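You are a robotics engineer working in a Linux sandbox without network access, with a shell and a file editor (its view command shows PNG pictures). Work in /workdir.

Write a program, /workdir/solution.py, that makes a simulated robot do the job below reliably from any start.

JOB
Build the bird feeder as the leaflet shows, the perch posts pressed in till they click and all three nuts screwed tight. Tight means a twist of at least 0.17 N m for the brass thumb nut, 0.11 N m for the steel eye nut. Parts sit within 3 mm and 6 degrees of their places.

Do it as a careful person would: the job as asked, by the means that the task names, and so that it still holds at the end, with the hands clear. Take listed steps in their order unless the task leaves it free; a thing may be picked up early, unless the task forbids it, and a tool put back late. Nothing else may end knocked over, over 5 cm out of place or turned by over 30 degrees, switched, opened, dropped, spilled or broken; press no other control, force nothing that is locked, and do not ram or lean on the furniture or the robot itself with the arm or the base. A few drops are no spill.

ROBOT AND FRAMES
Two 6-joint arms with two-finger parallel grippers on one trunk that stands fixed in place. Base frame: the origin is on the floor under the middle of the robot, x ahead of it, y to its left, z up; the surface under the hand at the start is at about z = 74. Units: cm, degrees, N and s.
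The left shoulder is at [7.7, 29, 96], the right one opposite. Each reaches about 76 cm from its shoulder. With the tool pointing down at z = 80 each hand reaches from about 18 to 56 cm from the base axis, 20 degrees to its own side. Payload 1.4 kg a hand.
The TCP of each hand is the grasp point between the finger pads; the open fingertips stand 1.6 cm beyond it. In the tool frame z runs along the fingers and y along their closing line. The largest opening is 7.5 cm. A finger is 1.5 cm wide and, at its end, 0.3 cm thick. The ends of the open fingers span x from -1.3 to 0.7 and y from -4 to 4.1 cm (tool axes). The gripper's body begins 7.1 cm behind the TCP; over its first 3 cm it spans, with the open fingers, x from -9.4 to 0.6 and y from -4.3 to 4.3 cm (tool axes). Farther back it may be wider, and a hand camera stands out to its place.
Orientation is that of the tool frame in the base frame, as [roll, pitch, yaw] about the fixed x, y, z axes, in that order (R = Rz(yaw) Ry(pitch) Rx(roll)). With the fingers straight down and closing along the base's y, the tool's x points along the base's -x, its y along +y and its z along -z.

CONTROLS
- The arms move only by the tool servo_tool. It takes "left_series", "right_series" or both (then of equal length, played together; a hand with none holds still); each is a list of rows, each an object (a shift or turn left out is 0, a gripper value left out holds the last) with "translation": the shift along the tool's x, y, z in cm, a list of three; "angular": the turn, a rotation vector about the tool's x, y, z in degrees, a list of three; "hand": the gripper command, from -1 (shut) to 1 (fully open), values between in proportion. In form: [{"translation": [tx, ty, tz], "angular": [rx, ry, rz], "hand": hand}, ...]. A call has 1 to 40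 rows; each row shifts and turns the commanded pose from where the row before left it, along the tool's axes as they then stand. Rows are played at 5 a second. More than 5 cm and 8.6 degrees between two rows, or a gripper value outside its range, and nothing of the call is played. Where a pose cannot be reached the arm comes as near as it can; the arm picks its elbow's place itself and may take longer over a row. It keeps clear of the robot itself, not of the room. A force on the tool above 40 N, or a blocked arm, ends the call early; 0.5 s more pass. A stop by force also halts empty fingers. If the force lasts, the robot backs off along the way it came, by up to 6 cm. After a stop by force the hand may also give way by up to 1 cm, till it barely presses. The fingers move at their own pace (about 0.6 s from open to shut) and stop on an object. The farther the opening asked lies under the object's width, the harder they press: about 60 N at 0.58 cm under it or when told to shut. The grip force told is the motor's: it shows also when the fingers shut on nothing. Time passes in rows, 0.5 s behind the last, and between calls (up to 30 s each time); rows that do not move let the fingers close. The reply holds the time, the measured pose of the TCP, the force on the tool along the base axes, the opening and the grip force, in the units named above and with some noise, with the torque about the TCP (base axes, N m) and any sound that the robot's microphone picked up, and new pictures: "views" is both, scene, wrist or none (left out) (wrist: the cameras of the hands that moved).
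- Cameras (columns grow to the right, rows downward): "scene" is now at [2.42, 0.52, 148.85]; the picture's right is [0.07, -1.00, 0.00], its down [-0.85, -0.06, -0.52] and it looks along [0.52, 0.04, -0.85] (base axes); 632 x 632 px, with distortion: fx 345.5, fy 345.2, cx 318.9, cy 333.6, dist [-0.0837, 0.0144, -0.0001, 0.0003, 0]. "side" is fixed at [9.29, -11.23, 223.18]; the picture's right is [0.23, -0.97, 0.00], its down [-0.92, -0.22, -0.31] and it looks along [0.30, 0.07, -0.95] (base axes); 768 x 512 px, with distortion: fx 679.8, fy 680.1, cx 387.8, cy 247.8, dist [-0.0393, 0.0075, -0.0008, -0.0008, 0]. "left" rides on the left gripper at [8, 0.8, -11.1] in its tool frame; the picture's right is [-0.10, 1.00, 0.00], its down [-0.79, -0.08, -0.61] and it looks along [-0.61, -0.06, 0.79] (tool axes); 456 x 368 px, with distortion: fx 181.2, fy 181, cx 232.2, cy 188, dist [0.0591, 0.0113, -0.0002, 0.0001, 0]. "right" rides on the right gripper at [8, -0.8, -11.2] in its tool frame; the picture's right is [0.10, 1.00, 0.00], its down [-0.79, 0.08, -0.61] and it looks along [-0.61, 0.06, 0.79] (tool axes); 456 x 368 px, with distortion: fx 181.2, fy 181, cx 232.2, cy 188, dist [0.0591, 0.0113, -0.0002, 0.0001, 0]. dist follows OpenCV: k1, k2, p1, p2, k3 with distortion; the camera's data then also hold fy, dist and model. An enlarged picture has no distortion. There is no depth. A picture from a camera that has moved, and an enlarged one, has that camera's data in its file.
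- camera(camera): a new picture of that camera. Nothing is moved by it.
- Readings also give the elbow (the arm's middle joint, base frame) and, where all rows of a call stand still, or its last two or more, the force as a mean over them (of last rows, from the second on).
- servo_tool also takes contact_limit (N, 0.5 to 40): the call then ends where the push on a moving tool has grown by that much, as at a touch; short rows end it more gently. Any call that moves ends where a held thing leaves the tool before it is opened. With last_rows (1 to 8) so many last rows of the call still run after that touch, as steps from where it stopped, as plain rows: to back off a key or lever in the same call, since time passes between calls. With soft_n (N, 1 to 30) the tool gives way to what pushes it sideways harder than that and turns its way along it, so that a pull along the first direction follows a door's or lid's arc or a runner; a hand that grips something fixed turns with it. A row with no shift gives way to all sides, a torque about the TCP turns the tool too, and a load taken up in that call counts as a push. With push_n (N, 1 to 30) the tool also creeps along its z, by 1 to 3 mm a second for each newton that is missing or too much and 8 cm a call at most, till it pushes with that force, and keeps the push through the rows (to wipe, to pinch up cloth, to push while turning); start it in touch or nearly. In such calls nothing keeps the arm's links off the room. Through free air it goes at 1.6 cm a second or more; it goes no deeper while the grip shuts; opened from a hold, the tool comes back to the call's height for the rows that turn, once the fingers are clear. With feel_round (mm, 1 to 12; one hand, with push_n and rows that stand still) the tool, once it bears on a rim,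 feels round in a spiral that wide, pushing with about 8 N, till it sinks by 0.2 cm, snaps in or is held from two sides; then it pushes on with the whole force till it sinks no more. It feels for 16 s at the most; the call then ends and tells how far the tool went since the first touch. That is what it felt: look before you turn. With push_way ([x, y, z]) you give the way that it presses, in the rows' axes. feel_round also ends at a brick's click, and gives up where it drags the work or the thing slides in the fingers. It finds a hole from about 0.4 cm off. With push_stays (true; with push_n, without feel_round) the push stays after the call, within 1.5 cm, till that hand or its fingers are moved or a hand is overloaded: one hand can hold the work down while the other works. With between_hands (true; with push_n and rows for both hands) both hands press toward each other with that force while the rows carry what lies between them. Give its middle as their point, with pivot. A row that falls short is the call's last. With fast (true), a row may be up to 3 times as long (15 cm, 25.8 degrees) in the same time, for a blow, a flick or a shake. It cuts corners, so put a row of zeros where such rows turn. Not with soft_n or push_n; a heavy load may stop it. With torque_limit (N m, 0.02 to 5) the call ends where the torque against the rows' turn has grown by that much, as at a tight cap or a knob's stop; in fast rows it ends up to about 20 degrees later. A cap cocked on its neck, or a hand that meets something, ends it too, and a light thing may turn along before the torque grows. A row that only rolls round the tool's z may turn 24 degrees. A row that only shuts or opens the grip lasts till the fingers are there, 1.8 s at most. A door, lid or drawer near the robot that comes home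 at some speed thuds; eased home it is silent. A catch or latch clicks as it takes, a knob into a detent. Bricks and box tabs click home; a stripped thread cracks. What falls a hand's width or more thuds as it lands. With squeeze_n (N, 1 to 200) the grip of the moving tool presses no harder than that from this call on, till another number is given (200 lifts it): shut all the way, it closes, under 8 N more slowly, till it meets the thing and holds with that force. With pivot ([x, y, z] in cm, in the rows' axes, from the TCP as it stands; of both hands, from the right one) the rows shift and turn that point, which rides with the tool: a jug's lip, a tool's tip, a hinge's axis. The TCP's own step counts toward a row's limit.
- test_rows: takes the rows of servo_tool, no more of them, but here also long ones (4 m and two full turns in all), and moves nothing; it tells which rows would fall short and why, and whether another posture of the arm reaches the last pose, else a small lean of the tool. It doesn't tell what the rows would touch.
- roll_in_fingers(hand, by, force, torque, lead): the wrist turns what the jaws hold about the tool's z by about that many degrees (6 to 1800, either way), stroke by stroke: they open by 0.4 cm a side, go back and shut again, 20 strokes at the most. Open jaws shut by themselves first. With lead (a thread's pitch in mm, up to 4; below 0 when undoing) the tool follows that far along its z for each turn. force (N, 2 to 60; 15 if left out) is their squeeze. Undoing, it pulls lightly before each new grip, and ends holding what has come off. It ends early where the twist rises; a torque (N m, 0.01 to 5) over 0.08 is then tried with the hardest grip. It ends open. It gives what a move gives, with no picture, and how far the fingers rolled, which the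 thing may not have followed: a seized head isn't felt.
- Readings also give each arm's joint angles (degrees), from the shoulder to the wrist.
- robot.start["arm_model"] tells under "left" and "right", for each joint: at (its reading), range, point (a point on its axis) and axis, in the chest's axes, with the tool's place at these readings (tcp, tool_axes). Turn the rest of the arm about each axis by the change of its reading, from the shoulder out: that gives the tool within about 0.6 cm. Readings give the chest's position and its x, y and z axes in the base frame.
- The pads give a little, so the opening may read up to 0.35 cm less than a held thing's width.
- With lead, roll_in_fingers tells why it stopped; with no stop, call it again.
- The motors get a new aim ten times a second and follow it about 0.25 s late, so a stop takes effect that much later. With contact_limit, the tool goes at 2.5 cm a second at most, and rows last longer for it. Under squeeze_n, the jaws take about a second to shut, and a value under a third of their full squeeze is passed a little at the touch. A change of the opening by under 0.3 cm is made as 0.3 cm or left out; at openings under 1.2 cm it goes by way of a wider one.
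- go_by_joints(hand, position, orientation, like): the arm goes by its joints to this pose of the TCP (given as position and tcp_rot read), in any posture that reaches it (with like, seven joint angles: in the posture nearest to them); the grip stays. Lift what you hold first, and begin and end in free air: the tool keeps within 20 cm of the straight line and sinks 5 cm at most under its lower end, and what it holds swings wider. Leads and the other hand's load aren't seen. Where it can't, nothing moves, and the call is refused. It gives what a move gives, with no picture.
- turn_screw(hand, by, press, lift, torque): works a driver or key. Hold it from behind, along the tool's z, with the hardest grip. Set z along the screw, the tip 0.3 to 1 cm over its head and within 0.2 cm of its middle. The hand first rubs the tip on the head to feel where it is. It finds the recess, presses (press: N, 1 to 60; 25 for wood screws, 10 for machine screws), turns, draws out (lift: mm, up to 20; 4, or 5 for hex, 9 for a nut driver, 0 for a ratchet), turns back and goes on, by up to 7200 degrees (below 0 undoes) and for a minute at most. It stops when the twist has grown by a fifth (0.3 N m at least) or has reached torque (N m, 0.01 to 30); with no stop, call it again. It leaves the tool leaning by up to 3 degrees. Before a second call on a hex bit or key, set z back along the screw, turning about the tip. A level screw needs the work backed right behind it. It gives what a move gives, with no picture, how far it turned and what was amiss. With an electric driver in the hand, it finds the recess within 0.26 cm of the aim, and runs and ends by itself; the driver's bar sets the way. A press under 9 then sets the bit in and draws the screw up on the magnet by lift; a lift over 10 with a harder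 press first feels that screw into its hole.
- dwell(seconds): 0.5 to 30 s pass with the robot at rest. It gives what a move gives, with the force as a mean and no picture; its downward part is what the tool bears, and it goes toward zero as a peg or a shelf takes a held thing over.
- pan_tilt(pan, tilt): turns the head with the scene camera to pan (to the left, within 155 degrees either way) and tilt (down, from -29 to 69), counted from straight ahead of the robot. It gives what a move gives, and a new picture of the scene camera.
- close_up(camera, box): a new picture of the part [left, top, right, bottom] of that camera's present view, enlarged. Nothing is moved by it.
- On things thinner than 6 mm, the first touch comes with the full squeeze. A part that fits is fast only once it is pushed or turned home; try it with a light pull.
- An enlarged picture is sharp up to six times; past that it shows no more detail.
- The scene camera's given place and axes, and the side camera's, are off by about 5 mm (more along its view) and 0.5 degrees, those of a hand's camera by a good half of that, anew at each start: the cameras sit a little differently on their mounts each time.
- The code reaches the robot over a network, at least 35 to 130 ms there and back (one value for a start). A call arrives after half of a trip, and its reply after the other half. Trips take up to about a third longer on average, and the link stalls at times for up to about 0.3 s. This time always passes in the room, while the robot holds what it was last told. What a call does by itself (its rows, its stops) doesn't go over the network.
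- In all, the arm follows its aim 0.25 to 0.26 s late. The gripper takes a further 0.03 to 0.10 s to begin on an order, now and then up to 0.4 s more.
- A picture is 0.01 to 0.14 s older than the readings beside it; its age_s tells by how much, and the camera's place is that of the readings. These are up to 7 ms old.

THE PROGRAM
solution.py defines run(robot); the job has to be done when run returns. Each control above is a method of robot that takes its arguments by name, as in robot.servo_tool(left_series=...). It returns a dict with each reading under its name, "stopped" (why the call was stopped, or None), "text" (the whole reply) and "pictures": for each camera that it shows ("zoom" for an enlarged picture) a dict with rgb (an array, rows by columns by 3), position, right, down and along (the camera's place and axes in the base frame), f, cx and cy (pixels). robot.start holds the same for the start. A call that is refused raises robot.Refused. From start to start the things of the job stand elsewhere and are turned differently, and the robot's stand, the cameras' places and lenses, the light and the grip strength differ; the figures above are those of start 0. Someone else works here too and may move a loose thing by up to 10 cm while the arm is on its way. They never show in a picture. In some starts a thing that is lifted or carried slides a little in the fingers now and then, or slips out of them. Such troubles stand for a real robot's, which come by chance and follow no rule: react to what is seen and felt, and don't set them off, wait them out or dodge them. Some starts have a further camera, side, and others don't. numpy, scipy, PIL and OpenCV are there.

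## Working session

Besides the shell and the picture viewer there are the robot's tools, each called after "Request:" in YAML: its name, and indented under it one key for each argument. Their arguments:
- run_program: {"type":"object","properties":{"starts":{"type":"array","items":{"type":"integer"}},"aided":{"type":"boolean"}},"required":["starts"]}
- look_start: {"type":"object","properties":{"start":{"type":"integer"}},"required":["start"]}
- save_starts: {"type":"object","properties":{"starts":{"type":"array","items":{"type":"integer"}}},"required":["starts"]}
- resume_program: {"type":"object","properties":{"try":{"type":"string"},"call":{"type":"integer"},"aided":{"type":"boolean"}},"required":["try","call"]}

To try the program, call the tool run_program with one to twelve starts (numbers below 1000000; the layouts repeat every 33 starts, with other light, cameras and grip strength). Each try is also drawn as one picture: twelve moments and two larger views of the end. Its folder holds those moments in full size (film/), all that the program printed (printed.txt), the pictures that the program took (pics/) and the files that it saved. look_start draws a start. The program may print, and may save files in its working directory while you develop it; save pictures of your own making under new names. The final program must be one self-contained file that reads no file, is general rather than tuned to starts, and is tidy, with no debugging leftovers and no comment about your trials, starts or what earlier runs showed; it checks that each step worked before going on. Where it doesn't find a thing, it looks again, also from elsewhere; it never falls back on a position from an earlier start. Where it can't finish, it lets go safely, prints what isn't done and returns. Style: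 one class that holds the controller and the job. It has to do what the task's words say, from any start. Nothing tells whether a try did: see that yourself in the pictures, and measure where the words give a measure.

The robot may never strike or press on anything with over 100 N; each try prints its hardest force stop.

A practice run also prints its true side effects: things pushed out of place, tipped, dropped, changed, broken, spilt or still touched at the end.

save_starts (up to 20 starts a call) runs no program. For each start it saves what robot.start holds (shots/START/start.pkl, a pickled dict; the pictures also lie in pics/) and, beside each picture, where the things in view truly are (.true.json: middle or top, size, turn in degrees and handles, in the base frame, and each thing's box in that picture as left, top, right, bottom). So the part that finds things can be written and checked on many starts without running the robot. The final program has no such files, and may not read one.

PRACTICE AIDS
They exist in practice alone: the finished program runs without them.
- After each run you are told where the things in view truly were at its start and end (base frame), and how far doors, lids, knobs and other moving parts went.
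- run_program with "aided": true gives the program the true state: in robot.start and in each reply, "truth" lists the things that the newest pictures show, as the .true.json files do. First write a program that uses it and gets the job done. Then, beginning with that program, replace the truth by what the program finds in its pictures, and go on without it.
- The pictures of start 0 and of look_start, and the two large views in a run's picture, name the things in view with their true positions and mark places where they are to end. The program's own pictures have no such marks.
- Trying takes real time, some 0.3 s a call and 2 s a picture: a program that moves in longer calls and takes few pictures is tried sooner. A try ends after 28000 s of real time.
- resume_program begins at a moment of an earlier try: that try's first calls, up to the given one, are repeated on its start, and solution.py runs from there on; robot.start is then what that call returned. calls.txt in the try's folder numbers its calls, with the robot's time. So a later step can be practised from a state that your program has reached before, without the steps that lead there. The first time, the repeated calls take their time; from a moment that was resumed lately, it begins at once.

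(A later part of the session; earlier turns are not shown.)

```bash
cd /workdir && cat dev/bot.py dev/kin.py dev/dims.py solution.py tools/*.py && ls start0 start0/pics shots/0 shots/0/pics runs/005_start0 runs/005_start0/* | head -100
```

```text
import numpy as np, pickle, time, cv2
from kin import *
PARK=np.array([-95,-25,115,80,90,0.])
def project(pic,P):
    P=np.atleast_2d(P)-pic['position']; c=np.c_[P@pic['right'],P@pic['down'],P@pic['along']]
    x=c[:,:2]/c[:,2:]
    if 'dist' in pic:
        k=pic['dist']; r2=(x**2).sum(1,keepdims=True); x=x*(1+k[0]*r2+k[1]*r2**2)
    return x*[pic['f'],pic.get('fy',pic['f'])]+[pic['cx'],pic['cy']]
class Bot:
    def __init__(s,robot):
        s.robot=robot; s.r=robot.start; s.cmd={h:read(s.r,h) for h in SIDE}; s.log=[]; s.pics=dict(robot.start.get('pictures',{}))
    def play(s,paths,hand=None,**kw):
        n=max(len(p) for p in paths.values())
        for i in range(0,n,40):
            a={}
            for h,p in paths.items():
                p=(list(p)+[p[-1]]*n)[:n][i:i+40]
                a[h+'_series']=to_rows(s.cmd[h],p); s.cmd[h]=p[-1]
                if hand is not None: a[h+'_series'][0]['hand']=hand
            s.r=s.robot.servo_tool(**a,**kw)
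            ex=[l for l in s.r['text'].split('\n') if not l.startswith(('left_','right_','chest','head','t:')) and 'joints allow' not in l]
            if s.r['stopped'] or ex: print('!!',s.r['t'],s.r['stopped'],ex)
        return s.r
    def park(s,hands=('left','right')):
        return s.play({h:joint_path(h,s.cmd[h],PARK) for h in hands})
    def line(s,h,T,step=4.0,turn=7.0,**kw):
        return s.play({h:rows_to(s.cmd[h],T,step,turn)},**kw)
    def jmove(s,h,T,**kw):
        q=ik(h,T); assert q is not None and (q>LO).all() and (q<HI).all(),(q,T)
        return s.play({h:joint_path(h,s.cmd[h],q)},**kw)
    def keep(s,tag,p,cam):
        s.log.append(dict(tag=tag,cam=cam,pic=p,r={k:v for k,v in s.r.items() if k not in('pictures','text')})); return p
    def cam(s,c,tag=''):
        p=s.robot.camera(camera=c)['pictures'][c]; s.pics[c]=p; return s.keep(tag,p,c)
    def zoom(s,c,box,tag=''):
        return s.keep(tag,s.robot.close_up(camera=c,box=[int(round(b)) for b in box])['pictures']['zoom'],c)
    def head(s,pan,tilt):
        s.r=s.robot.pan_tilt(pan=pan,tilt=tilt); s.pics['scene']=s.r['pictures']['scene']; return s.keep('head',s.pics['scene'],'scene')
    def show(s,h,tag=''):
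        r=s.r; print(tag,r['t'],r[h+'_position'],r[h+'_tcp_rot'],'F',r[h+'_force'],'T',r[h+'_ft_torque'],'w',r[h+'_width'],r[h+'_finger_force'],'cmd',s.cmd[h][:3,3].round(2))
    def save(s): pickle.dump(s.log,open('log.pkl','wb'))
import numpy as np
from scipy.spatial.transform import Rotation as Rot
SIDE={'left':1,'right':-1}
LO=np.array([-148,-88,2,-88,2,-118.]); HI=np.array([173,118,175,88,178,118.])
def rot(axis,deg):
    a=np.zeros(3)
    if isinstance(axis,int): a[axis]=1
    else: a=np.asarray(axis,float)/np.linalg.norm(axis)
    return Rot.from_rotvec(a*np.radians(deg)).as_matrix()
def pose(R=None,p=(0,0,0)):
    T=np.eye(4)
    if R is not None: T[:3,:3]=R
    T[:3,3]=p; return T
def inv(T):
    return pose(T[:3,:3].T,-T[:3,:3].T@T[:3,3])
def chain(hand,q):
    s=SIDE[hand]; F=[]
    T=pose(rot(2,-s*q[0]),(6,30*s,96.0)); F.append(T)
    T=T@pose(rot(1,q[1]),(2,0,0)); F.append(T)
    T=T@pose(rot(1,q[2]),(0,0,26.4)); F.append(T)
    T=T@pose(rot(1,q[3]),(-6,0,24.5)); F.append(T)
    T=T@pose(rot(0,-s*(90-q[4])*-1),(0,0,7.4)); F.append(T)
    T=T@pose(rot(2,-s*q[5])); F.append(T)
    T=T@pose(None,(4.39,0,16.63)); F.append(T)
    return F
def fk(hand,q): return chain(hand,q)[-1]
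def ik(hand,T):
    s=SIDE[hand]; R=T[:3,:3]
    W=T[:3,3]-R@[4.39,0,16.63]-[6,30*s,96]
    az=np.arctan2(W[1],W[0]); R1=rot(2,np.degrees(az))
    z=R1.T@R[:,2]
    pitch=np.arctan2(z[0],z[2])%(2*np.pi)
    if pitch>np.radians(300): pitch-=2*np.pi
    side=np.arcsin(np.clip(-z[1],-1,1))
    r=np.hypot(W[0],W[1])-2-7.4*np.sin(pitch); h=W[2]-7.4*np.cos(pitch)
    d=np.hypot(r,h); L1,L2=26.4,np.hypot(24.5,6)
    c=(d*d-L1*L1-L2*L2)/(2*L1*L2)
    if abs(c)>1: return None
    b=np.arccos(c); q2=np.arctan2(r,h)-np.arctan2(L2*np.sin(b),L1+L2*np.cos(b)); q3=b+np.arctan2(6,24.5)
    M=(R1@rot(1,np.degrees(pitch))@rot(0,np.degrees(side))).T@R
    q=np.degrees([-s*az,q2,q3,pitch-q2-q3,np.pi/2-s*side,-s*np.arctan2(M[1,0],M[0,0])])
    return q
def read(r,hand):
    return pose(Rot.from_euler('xyz',r[hand+'_tcp_rot'],degrees=True).as_matrix(),r[hand+'_position'])
def joints(r,hand): return np.array(r[hand+'_joint angles'])[[0,1,3,4,5,6]]
def rows_to(A,B,step=4.0,turn=7.0,n=None):
    d=np.linalg.norm(B[:3,3]-A[:3,3]); w=Rot.from_matrix(A[:3,:3].T@B[:3,:3]).as_rotvec()
    n=n or max(1,int(np.ceil(max(d/step,np.degrees(np.linalg.norm(w))/turn))))
    return [pose(A[:3,:3]@Rot.from_rotvec(w*k/n).as_matrix(),A[:3,3]+(B[:3,3]-A[:3,3])*k/n) for k in range(1,n+1)]
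def to_rows(A,poses):
    out=[]
    for P in poses:
        D=inv(A)@P; A=P
        out.append({'translation':D[:3,3].tolist(),'angular':np.degrees(Rot.from_matrix(D[:3,:3]).as_rotvec()).tolist()})
    return out
def joint_path(hand,A,q1,step=4.5,turn=8.0):
    q0=ik(hand,A); P=[fk(hand,q0+(q1-q0)*t) for t in np.linspace(0,1,200)]
    out=[];last=A
    for i,T in enumerate(P):
        nxt=P[min(i+1,199)]; D=inv(last)@nxt
        if i==199 or np.linalg.norm(D[:3,3])>step or np.degrees(Rot.from_matrix(D[:3,:3]).magnitude())>turn:
            out.append(T); last=T
    return out
def down(yaw=0,p=(0,0,0),lean=0,side=0):
    return pose(rot(2,yaw)@rot(1,180-lean)@rot(0,side),p)
from vis import *
def fit_dims(fn,dims,free,views,sigs=(3,2,2,1,1,1),verbose=True):
    """views: dicts with pic,T,occ,(cov,T0)"""
    dims=dict(dims)
    for sg in sigs:
        m=fn(**dims); alt=[]
        for k in free:
            for eps in(1e-4,-1e-4):
                a=fn(**{**dims,k:dims[k]+eps})
                if len(a['E'])==len(m['E']): break
            alt.append((a['E']-m['E'])/eps)
        A=np.eye(len(free))/0.3**2; b=np.zeros(len(free)); back=[]; sc=[]
        for v in views:
            p=v['pic']; T=v['T']; P,n,_,i=samples(p,m,T,v['occ'])
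            if len(P)<8: back.append(None); continue
            J6=jac(p,T,P); J=np.einsum('na,nai->ni',n,J6); E=m['E'][i]; side=unit(np.cross(E[:,3:6],unit(E[:,:3]-inv(T)[:3,3])))
            K=np.stack([((a[i,:3]+side*a[i,12:13])*J[:,:3]).sum(1) for a in alt],1)
            off,g=peaks(p,pix(p,apply(T,P)),n,int(3*sg+1)); w=g*np.exp(-0.5*(off/sg)**2); W=w.sum(1); y=(w*off).sum(1)/(W+1e-9); wt=W/(W+.25)*min(1,100/len(P))
            info=np.linalg.inv(v['prior']) if 'prior' in v else np.eye(6)*1e-3; e=delta(v['T0'],T) if 'prior' in v else np.zeros(6)
            H=np.linalg.inv((J.T*wt)@J+info); B=(J.T*wt)@K; r=J.T@(wt*y)-info@e
            A+=(K.T*wt)@K-B.T@H@B; b+=K.T@(wt*y)-B.T@H@r; back.append((H,B,r)); sc.append(w.max(1).mean())
        x=np.linalg.solve(A,b)
        for k,d in zip(free,x): dims[k]+=d
        for v,q in zip(views,back):
            if q: v['T']=v['T']@step(q[0]@(q[2]-q[1]@x))
    sd=np.sqrt(np.diag(np.linalg.inv(A)))
    if verbose: print('score %.2f'%np.mean(sc),' '.join('%s=%.3f(%.3f)'%(k,dims[k],s) for k,s in zip(free,sd)))
    return dims
import sys; sys.path.insert(0,'/workdir/dev')
from bot import *
def run(robot):
    sys.stdout=open('out.txt','w')
    b=Bot(robot); b.park(); tr=robot.start['truth']
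    p=b.head(0,58)
    fl=[t for t in tr if t['name']=='feeder floor'][0]; c=np.array(fl['centre']); c[2]=76
    pickle.dump(tr,open('truth.pkl','wb'))
    uv=project(p,c)[0]; b.zoom('scene',[*(uv-75),*(uv+75)],'floor')
    rng=np.random.default_rng(1)
    for h in SIDE:
        qs=[]
        while len(qs)<22:
            q=rng.uniform([-10,-20,40,-30,40,-115],[75,70,140,86,140,115]); F=chain(h,q); T=F[-1]
            cam=(T@[8,0,-11.1,1])[:3]; d=T[:3,:3].T@(c-cam); dist=np.linalg.norm(d); d/=dist
            low=min((T@[*v,1])[2] for v in ([0,0,2],[10,0,-12],[-9.4,5,-7],[-9.4,-5,-7],[0,5,1],[0,-5,1]))
            ang=np.degrees(np.arctan2(-d[0],d[2]))
            if low>94 and 19<dist<42 and 0<ang<25 and abs(d[1])<0.35 and T[2,2]<-0.5 and T[0,3]<62 and T[0,3]>22: qs.append(q)
        cur=PARK; 
        while qs:
            k=int(np.argmin([np.abs(q-cur).max() for q in qs])); cur=qs.pop(k)
            path=joint_path(h,b.cmd[h],cur)
            low=min((T@[*v,1])[2] for T in path for v in ([0,0,2],[10,0,-12],[-9.4,5,-7],[-9.4,-5,-7]))
            if low<93: continue
            b.play({h:path})
            T=read(b.r,h); P0=robot.start['pictures'][h]; T0=read(robot.start,h); D=T@inv(T0)
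            pic=dict(P0,position=(D@[*P0['position'],1])[:3],**{k:D[:3,:3]@P0[k] for k in('right','down','along')})
            uv=project(pic,c)[0]; s=min(200,181*21/np.linalg.norm(c-pic['position']))
            b.zoom(h,[max(0,uv[0]-s),max(0,uv[1]-s*.8),min(456,uv[0]+s),min(368,uv[1]+s*.8)],'cal')
        b.park([h])
    b.save()
import glob,sys
src=''.join(open(f).read() for f in sorted(glob.glob('/workdir/src/*.py')))
open(sys.argv[1] if len(sys.argv)>1 else '/workdir/dev/core.py','w').write(src)
import pickle,sys
from PIL import Image
import numpy as np
ims=[]
for s in range(20):
    d=pickle.load(open(f'shots/{s}/start.pkl','rb'))
    print(s,list(d['pictures'].keys()), d['left_position'], d['right_position'], d['chest position'], d['head pan, tilt'], {k:(v['rgb'].shape,v['f']) for k,v in d['pictures'].items()})
    if 'side' in d['pictures']:
        ims.append(Image.fromarray(d['pictures']['side']['rgb']).crop((60,40,700,470)))
for j in range(0,len(ims),9):
    M=Image.new('RGB',(640*3,430*3))
    for k,i in enumerate(ims[j:j+9]): M.paste(i,((k%3)*640,(k//3)*430))
    M.save(f'tmp/sides{j//9}.png')
import sys
from PIL import Image
out=sys.argv[1]; cols=int(sys.argv[2]); fs=sys.argv[3:]
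ims=[Image.open(f).convert('RGB') for f in fs]
w=max(i.width for i in ims); h=max(i.height for i in ims)
rows=(len(ims)+cols-1)//cols
M=Image.new('RGB',(w*cols,h*rows))
for k,i in enumerate(ims): M.paste(i,((k%cols)*w,(k//cols)*h))
M.save(out)
print(M.size)
import json,glob,collections
T={}
for s in range(20):
    seen={}
    for f in glob.glob(f'shots/{s}/pics/*.true.json'):
        for t in json.load(open(f))['things']:
            seen[(t['name'],tuple(t.get('centre',t.get('top'))))]=t
    T[s]=list(seen.values())
names=collections.OrderedDict()
for s in T:
    for t in T[s]: names.setdefault(t['name'],[]).append((s,t))
for n,l in names.items():
    print('##',n, set(tuple(t['size']) for s,t in l), set(tuple(t['foot_top_z']) for s,t in l))
    print(' '.join(f"{s}:({t['centre'][0]:.0f},{t['centre'][1]:.0f},{t['yaw']:.0f}{'' if not t['tilt'] else ' t%d'%t['tilt']})" for s,t in l))
json.dump(T,open('tmp/truth20.json','w'))
runs/005_start0/calls.txt
runs/005_start0/film.png
runs/005_start0/log.pkl
runs/005_start0/printed.txt
runs/005_start0/solution.py

runs/005_start0:
calls.txt
film
film.png
log.pkl
pics
printed.txt
solution.py

runs/005_start0/film:
00_0s.png
01_0s.png
02_0s.png
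03_5s.png
04_5s.png
05_5s.png
06_5s.png
07_5s.png
08_5s.png
09_5s.png
10_5s.png
11_5s.png

runs/005_start0/pics:
000_left.json
000_left.png
000_right.json
000_right.png
000_scene.json
000_scene.png
000_side.json
000_side.png
002_scene.json
002_scene.png
003_zoom.json
003_zoom.png
004_zoom.json
004_zoom.png
005_zoom.json
005_zoom.png
006_zoom.json
006_zoom.png
007_zoom.json
007_zoom.png
008_zoom.json
008_zoom.png

shots/0:
pics
start.pkl

shots/0/pics:
000_left.json
000_left.png
000_left.true.json
000_right.json
000_right.png
000_right.true.json
000_scene.json
000_scene.png
000_scene.true.json
000_side.json
000_side.png
000_side.true.json

start0:
pics

start0/pics:
000_left.json
000_left.png
000_right.json
000_right.png
000_scene.json
000_scene.png
000_side.json
000_side.png
```

View /workdir/start0/pics/000_scene.png

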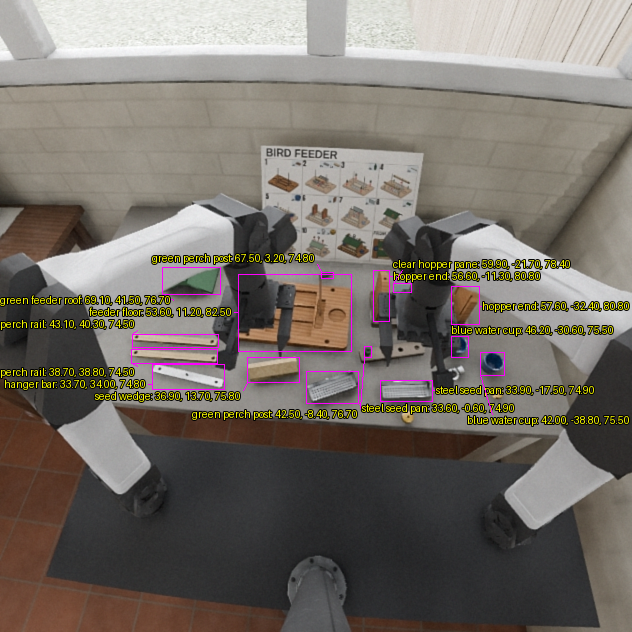

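View /workdir/start0/pics/000_side.png

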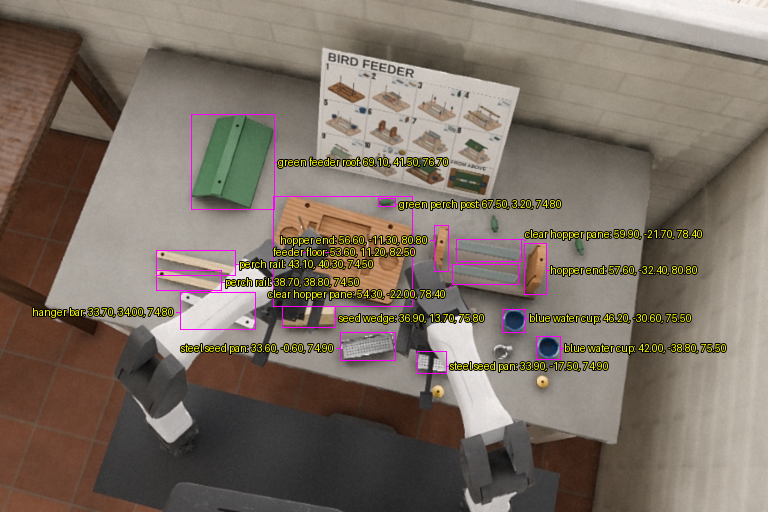

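```bash
cd /workdir && ls runs/002_start0/pics runs/003_start0/pics runs/004_start0/pics runs/006_start0/pics | tr '\n' ' '; cat runs/003_start0/solution.py | head -60; cat shots/0/pics/000_side.true.json | head -c 2500
```

```text
runs/002_start0/pics: 000_left.json 000_left.png 000_right.json 000_right.png 000_scene.json 000_scene.png 000_side.json 000_side.png 002_scene.json 002_scene.png 003_zoom.json 003_zoom.png  runs/003_start0/pics: 000_left.json 000_left.png 000_right.json 000_right.png 000_scene.json 000_scene.png 000_side.json 000_side.png 002_scene.json 002_scene.png 003_zoom.json 003_zoom.png 004_zoom.json 004_zoom.png 005_zoom.json 005_zoom.png 006_zoom.json 006_zoom.png 007_zoom.json 007_zoom.png 008_zoom.json 008_zoom.png 009_zoom.json 009_zoom.png 010_scene.json 010_scene.png 011_zoom.json 011_zoom.png 012_zoom.json 012_zoom.png 013_zoom.json 013_zoom.png 014_zoom.json 014_zoom.png 015_zoom.json 015_zoom.png 016_zoom.json 016_zoom.png 017_zoom.json 017_zoom.png 018_zoom.json 018_zoom.png  runs/004_start0/pics: 000_left.json 000_left.png 000_right.json 000_right.png 000_scene.json 000_scene.png 000_side.json 000_side.png 068_left.json 068_left.png 069_zoom.json 069_zoom.png 070_zoom.json 070_zoom.png 071_zoom.json 071_zoom.png 072_zoom.json 072_zoom.png 074_left.json 074_left.png 075_zoom.json 075_zoom.png 076_left.json 076_left.png 077_zoom.json 077_zoom.png  runs/006_start0/pics: 000_left.json 000_left.png 000_right.json 000_right.png 000_scene.json 000_scene.png 000_side.json 000_side.png 002_scene.json 002_scene.png 006_zoom.json 006_zoom.png 009_zoom.json 009_zoom.png 013_zoom.json 013_zoom.png 016_zoom.json 016_zoom.png import numpy as np, pickle
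from PIL import Image
def run(robot):
    s = robot.start
    r=robot.servo_tool(left_series=[{"translation":[1.5,4.5,-1]}]*9, right_series=[{"translation":[1.5,-4.5,-1]}]*9)
    print(r['text'])
    r=robot.pan_tilt(pan=0,tilt=45)
    r=robot.close_up(camera='scene',box=[230,200,420,390])
    for y in (215,255,295):
        for x in (245,325):
            r=robot.close_up(camera='scene',box=[x,y,x+90,y+70])
    r=robot.pan_tilt(pan=0,tilt=58)
    for x in (100,200,300,400):
        for y in (240,330):
            r=robot.close_up(camera='scene',box=[x,y,x+120,y+110])
{"time_s": 0.0, "things": [{"name": "feeder floor", "centre": [53.6, 11.2, 82.5], "size": [30.0, 19.0, 16.9], "yaw": 88.0, "tilt": 0, "foot_top_z": [74.0, 90.9], "box": [273, 196, 412, 306]}, {"name": "seed wedge", "centre": [36.9, 13.7, 75.8], "size": [11.4, 3.9, 3.6], "yaw": -75.0, "tilt": 0, "foot_top_z": [74.0, 77.6], "box": [282, 306, 335, 327]}, {"name": "steel seed pan", "centre": [33.6, -0.6, 74.9], "size": [11.4, 4.0, 1.8], "yaw": -66.0, "tilt": 0, "foot_top_z": [74.0, 75.8], "box": [340, 332, 395, 360]}, {"name": "blue water cup", "centre": [46.2, -30.6, 75.5], "size": [4.8, 4.8, 3.0], "yaw": 170.0, "tilt": 0, "foot_top_z": [74.0, 77.0], "box": [502, 309, 525, 332]}, {"name": "perch rail", "centre": [38.7, 38.8, 74.5], "size": [22.6, 1.8, 1.0], "yaw": -90.0, "tilt": 0, "foot_top_z": [74.0, 75.0], "box": [156, 270, 221, 290]}, {"name": "hopper end", "centre": [56.6, -11.3, 80.8], "size": [1.8, 9.0, 12.5], "yaw": -87.0, "tilt": 0, "foot_top_z": [74.6, 87.1], "box": [434, 225, 448, 271]}, {"name": "clear hopper pane", "centre": [54.3, -22.0, 78.4], "size": [13.8, 0.3, 7.6], "yaw": -87.0, "tilt": 0, "foot_top_z": [74.6, 82.2], "box": [452, 264, 518, 284]}, {"name": "steel seed pan", "centre": [33.9, -17.5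, 74.9], "size": [11.4, 4.0, 1.8], "yaw": -84.0, "tilt": 0, "foot_top_z": [74.0, 75.8], "box": [417, 351, 446, 373]}, {"name": "blue water cup", "centre": [42.0, -38.8, 75.5], "size": [4.8, 4.8, 3.0], "yaw": -26.0, "tilt": 0, "foot_top_z": [74.0, 77.0], "box": [536, 336, 560, 359]}, {"name": "perch rail", "centre": [43.1, 40.3, 74.5], "size": [22.6, 1.8, 1.0], "yaw": -90.0, "tilt": 0, "foot_top_z": [74.0, 75.0], "box": [156, 250, 235, 275]}, {"name": "hopper end", "centre": [57.6, -32.4, 80.8], "size": [1.8, 9.0, 12.5], "yaw": 93.0, "tilt": 0, "foot_top_z": [74.6, 87.1], "box": [524, 243, 546, 294]}, {"name": "clear hopper pane", "centre": [59.9, -21.7, 78.4], "size": [13.8, 0.3, 7.6], "yaw": -87.0, "tilt": 0, "foot_top_z": [74.6, 82.2], "box": [456, 239, 521, 261]}, {"name": "green feeder roof", "centre": [69.1, 41.5, 76.7], "size": [21.0, 14.4, 5.5], "yaw": -179.0, "tilt": 0, "foot_top_z": [74.0, 79.5], "box": [191, 114, 274, 209]}, {"name": "hanger bar", "centre": [33.7, 34.0, 74.8], "size": [18.0, 2.0, 1.6], "yaw": -99.0, "tilt": 0, "foot_top_z": [74.0, 75.6], "box": [180, 292, 255, 329]}, {"name": "green perch post", "centre": [42.5, -8.4, 76.7], "size": [1.6, 1.6, 4.0], "yaw": -77.0, "tilt": 0, "foot_top_z": [74.6, 78.7]}, {"name": "green perch
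```

```bash
cd /workdir && python3 tools/mont.py tmp/a.png 2 runs/003_start0/pics/00{4,5,6,7,8,9}_zoom.png
```

```text
(1264, 1896)
```

View /workdir/tmp/a.png

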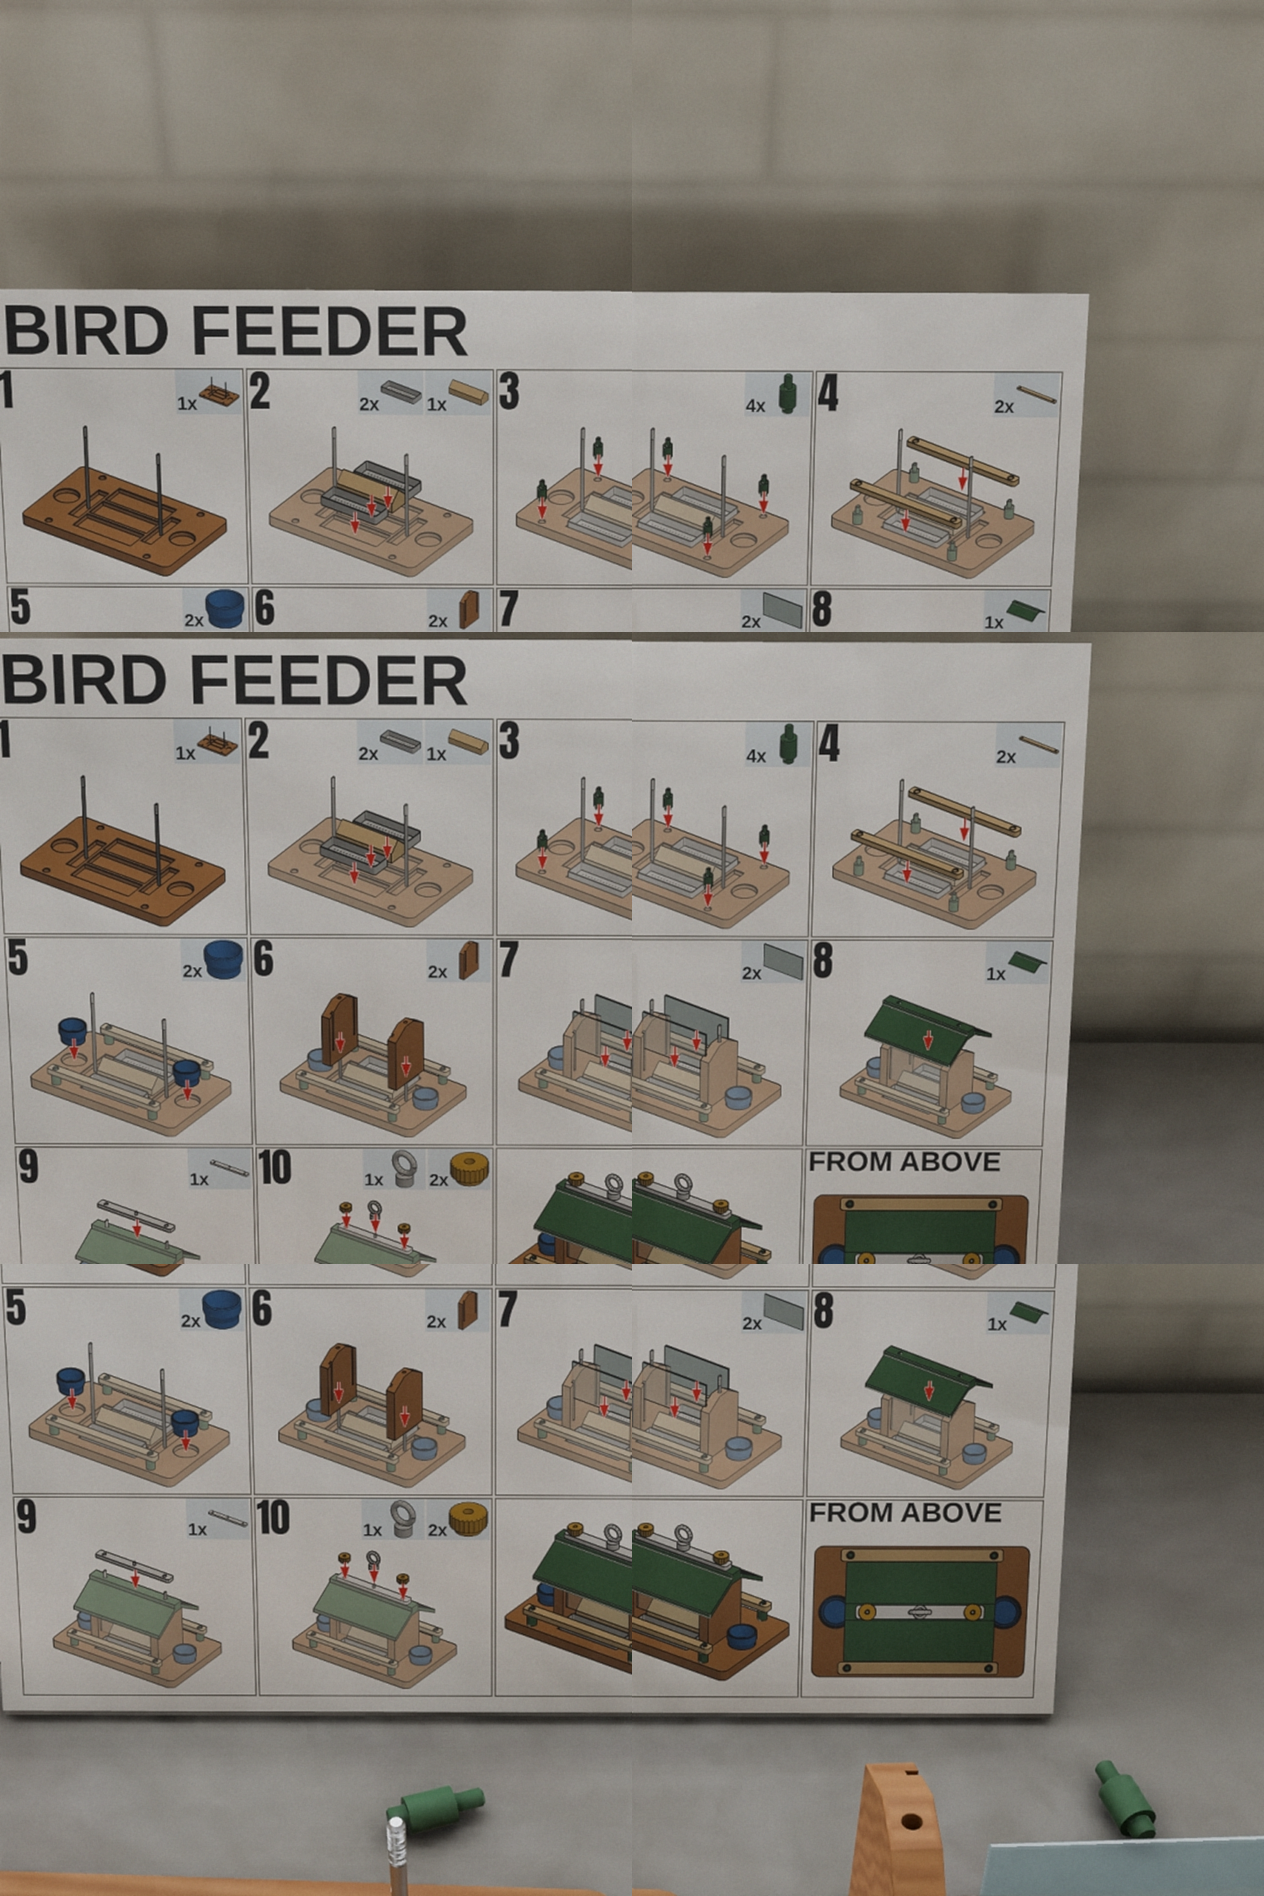

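```bash
cd /workdir && cat runs/005_start1/solution.py; cat runs/005_start1/printed.txt | head -50; python3 tools/mont.py tmp/a.png 3 runs/005_start1/pics/00{3,4,5,6,7,8}_zoom.png
```

```text
import sys; sys.path.insert(0,'/workdir/dev')
from bot import *
def run(robot):
    t0=time.time()
    b=Bot(robot); b.park(); b.show('left'); b.show('right')
    p=b.head(0,58)
    for y0,y1 in ((-64,-18),(-23,23),(18,64)):
        for x0,x1 in ((12,46),(43,86)):
            uv=project(p,np.array([[x,y,z] for x in(x0,x1) for y in(y0,y1) for z in (74,78)]))
            b.zoom('scene',[*np.clip(uv.min(0),0,632),*np.clip(uv.max(0),0,632)],'tile')
    b.save(); print('wall',t0%1000,time.time()%1000)
 3.4 [4.67, 45.22, 101.66] [-179.9, 10.1, -84.9] F [0.7, -1.5, -0.5] T [0.03, 0.02, 0.02] w 7.5 0.1 cmd [  4.68  45.13 101.5 ]
 3.4 [4.71, -45.21, 101.49] [179.9, 10.2, 85.1] F [-0.6, -1.3, 0.0] T [0.0, 0.01, 0.02] w 7.5 0.1 cmd [  4.68 -45.13 101.5 ]
wall 315.73085856437683 330.79465317726135
(1896, 1264)
```

View /workdir/tmp/a.png

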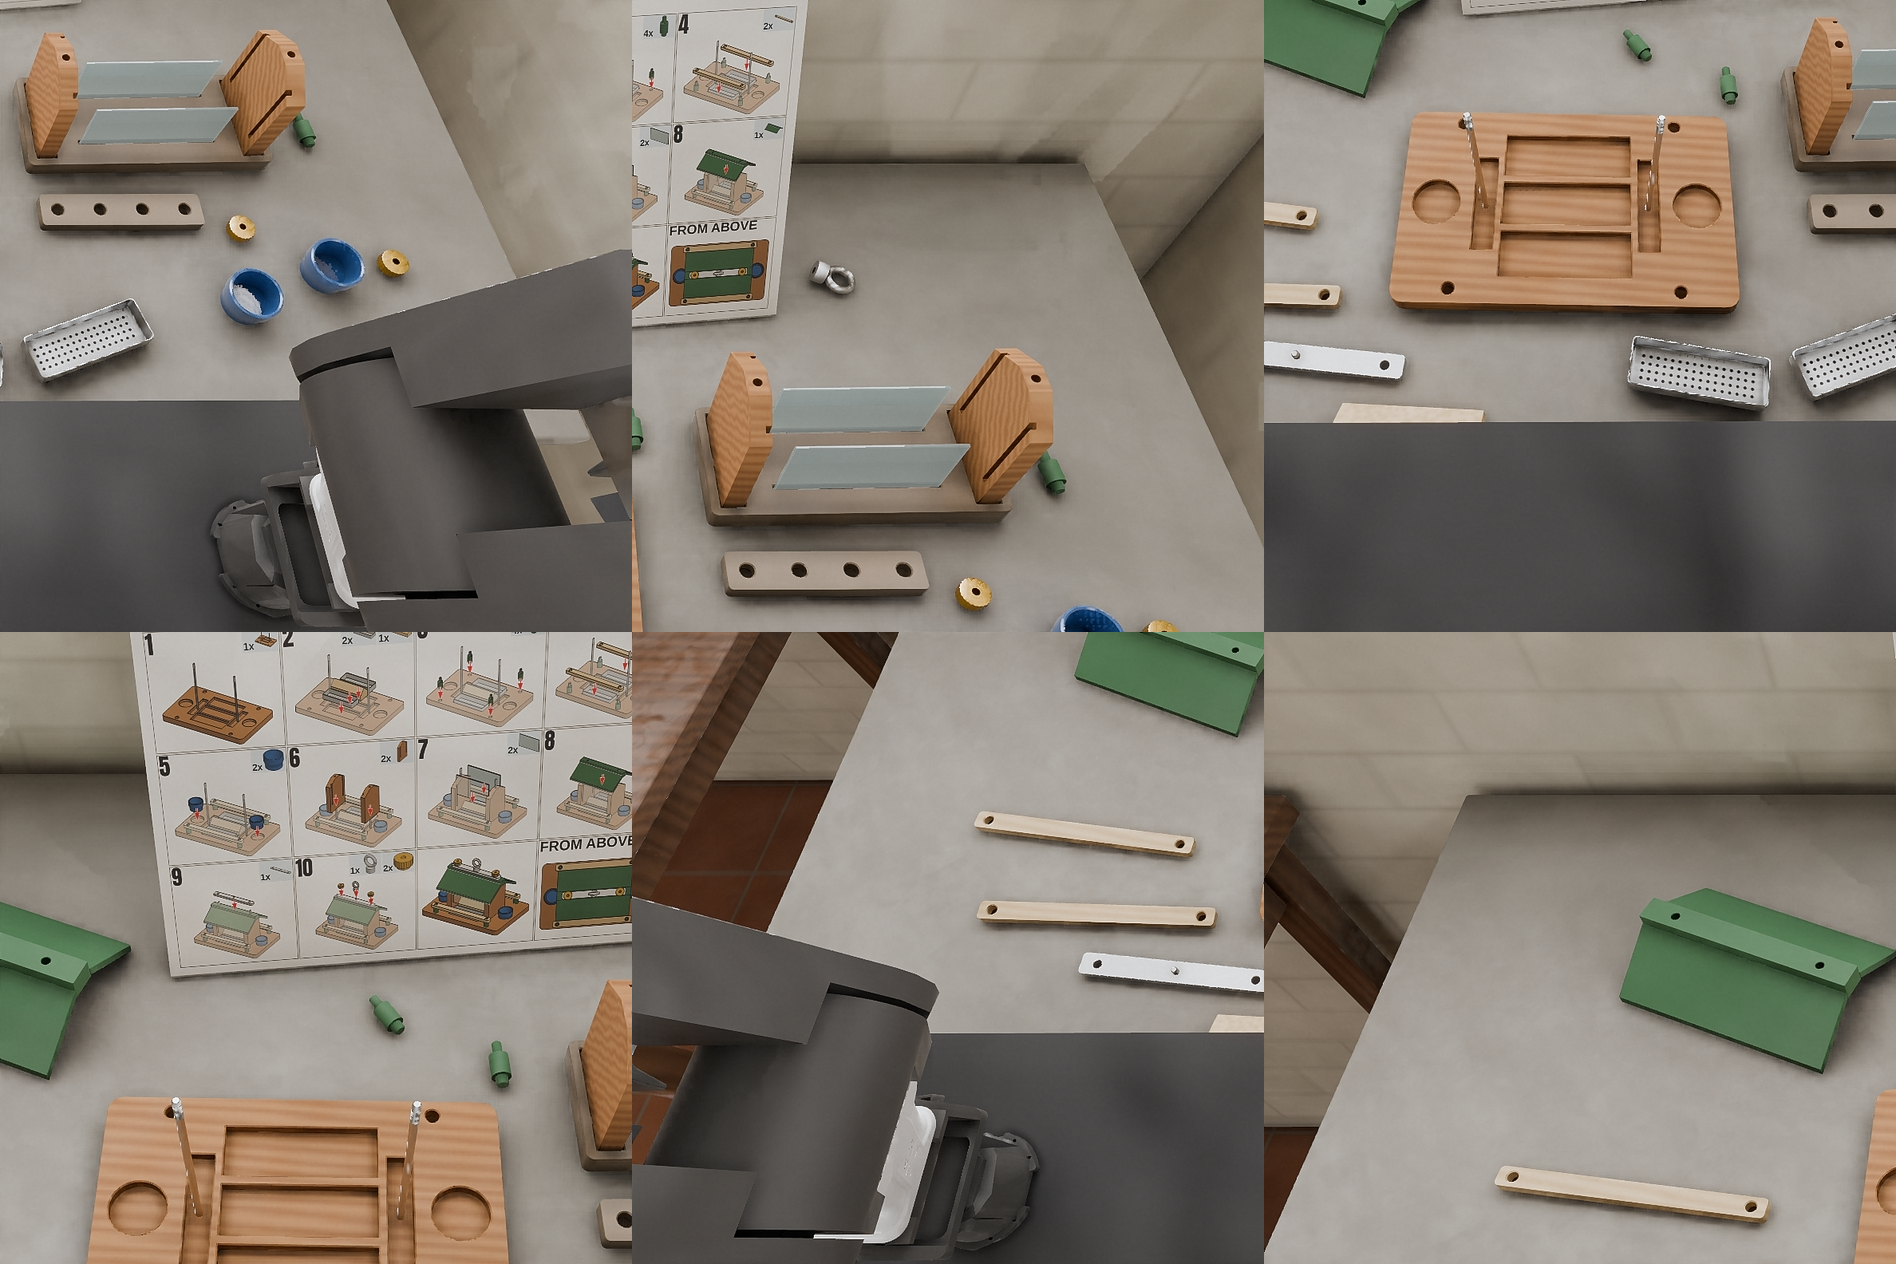

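```bash
cd /workdir && python3 tools/mont.py tmp/a.png 4 runs/004_start0/pics/{068_left,069_zoom,070_zoom,071_zoom,072_zoom,074_left,075_zoom,077_zoom}.png runs/006_start0/pics/0{06,09,13,16}_zoom.png; tail -32 runs/004_start0/solution.py
```

```text
(2528, 1896)
import numpy as np, time, os
from scipy.spatial.transform import Rotation as Rot
def run(robot):
    print(os.getcwd(), os.path.exists('/workdir/tools/mont.py'), os.cpu_count())
    def show(tag,r,t0):
        print(tag, r['t'], r['left_position'], r['left_tcp_rot'], r['left_force'], r['left_joint angles'], r['stopped'], 'wall %.2f'%(time.time()-t0))
    t0=time.time(); r=robot.servo_tool(left_series=[{"translation":[-2,2,2]}]*5); show('big',r,t0)
    print(r.keys())
    for i in range(2):
        t0=time.time(); r=robot.servo_tool(left_series=[{}]); show('zero',r,t0)
    for ax in range(3):
        for sgn in (1,-1):
            for i in range(6):
                d=[0,0,0]; d[ax]=0.1*sgn
                t0=time.time(); r=robot.servo_tool(left_series=[{"translation":d}]); show(str(d),r,t0)
    for ax in range(3):
        for sgn in (1,-1):
            for i in range(3):
                d=[0,0,0]; d[ax]=1*sgn
                t0=time.time(); r=robot.servo_tool(left_series=[{"angular":d}]); show('rot'+str(d),r,t0)
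    t0=time.time(); r=robot.servo_tool(left_series=[{}]*40); show('zero40',r,t0)
    t0=time.time(); r=robot.camera(camera='left'); print('cam',time.time()-t0, r.keys(), r['pictures']['left'].keys())
    t0=time.time(); r=robot.close_up(camera='left',box=[180,150,280,230]); print('zoom',time.time()-t0, r.keys(), {k:v for k,v in r['pictures']['zoom'].items() if k!='rgb'}, r['pictures']['zoom']['rgb'].shape)
    t0=time.time(); r=robot.close_up(camera='left',box=[180,150,380,200]); print('zoom',time.time()-t0, {k:v for k,v in r['pictures']['zoom'].items() if k!='rgb'}, r['pictures']['zoom']['rgb'].shape)
    t0=time.time(); r=robot.close_up(camera='left',box=[0,0,100,80]); print('zoom',time.time()-t0, {k:v for k,v in r['pictures']['zoom'].items() if k!='rgb'}, r['pictures']['zoom']['rgb'].shape)
    t0=time.time(); r=robot.close_up(camera='scene',box=[180,150,280,230]); print('zoom',time.time()-t0)
    t0=time.time(); r=robot.test_rows(left_series=[{"translation":[-40,0,0]}]); print('test',time.time()-t0, r)
    t0=time.time(); r=robot.servo_tool(left_series=[{"hand":-1}],views='wrist'); print(r['text'])
    t0=time.time(); r=robot.close_up(camera='left',box=[130,130,330,290])
    t0=time.time(); r=robot.servo_tool(left_series=[{"hand":-0.5}],views='wrist'); print(r['text'])
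    t0=time.time(); r=robot.close_up(camera='left',box=[130,130,330,290])
```

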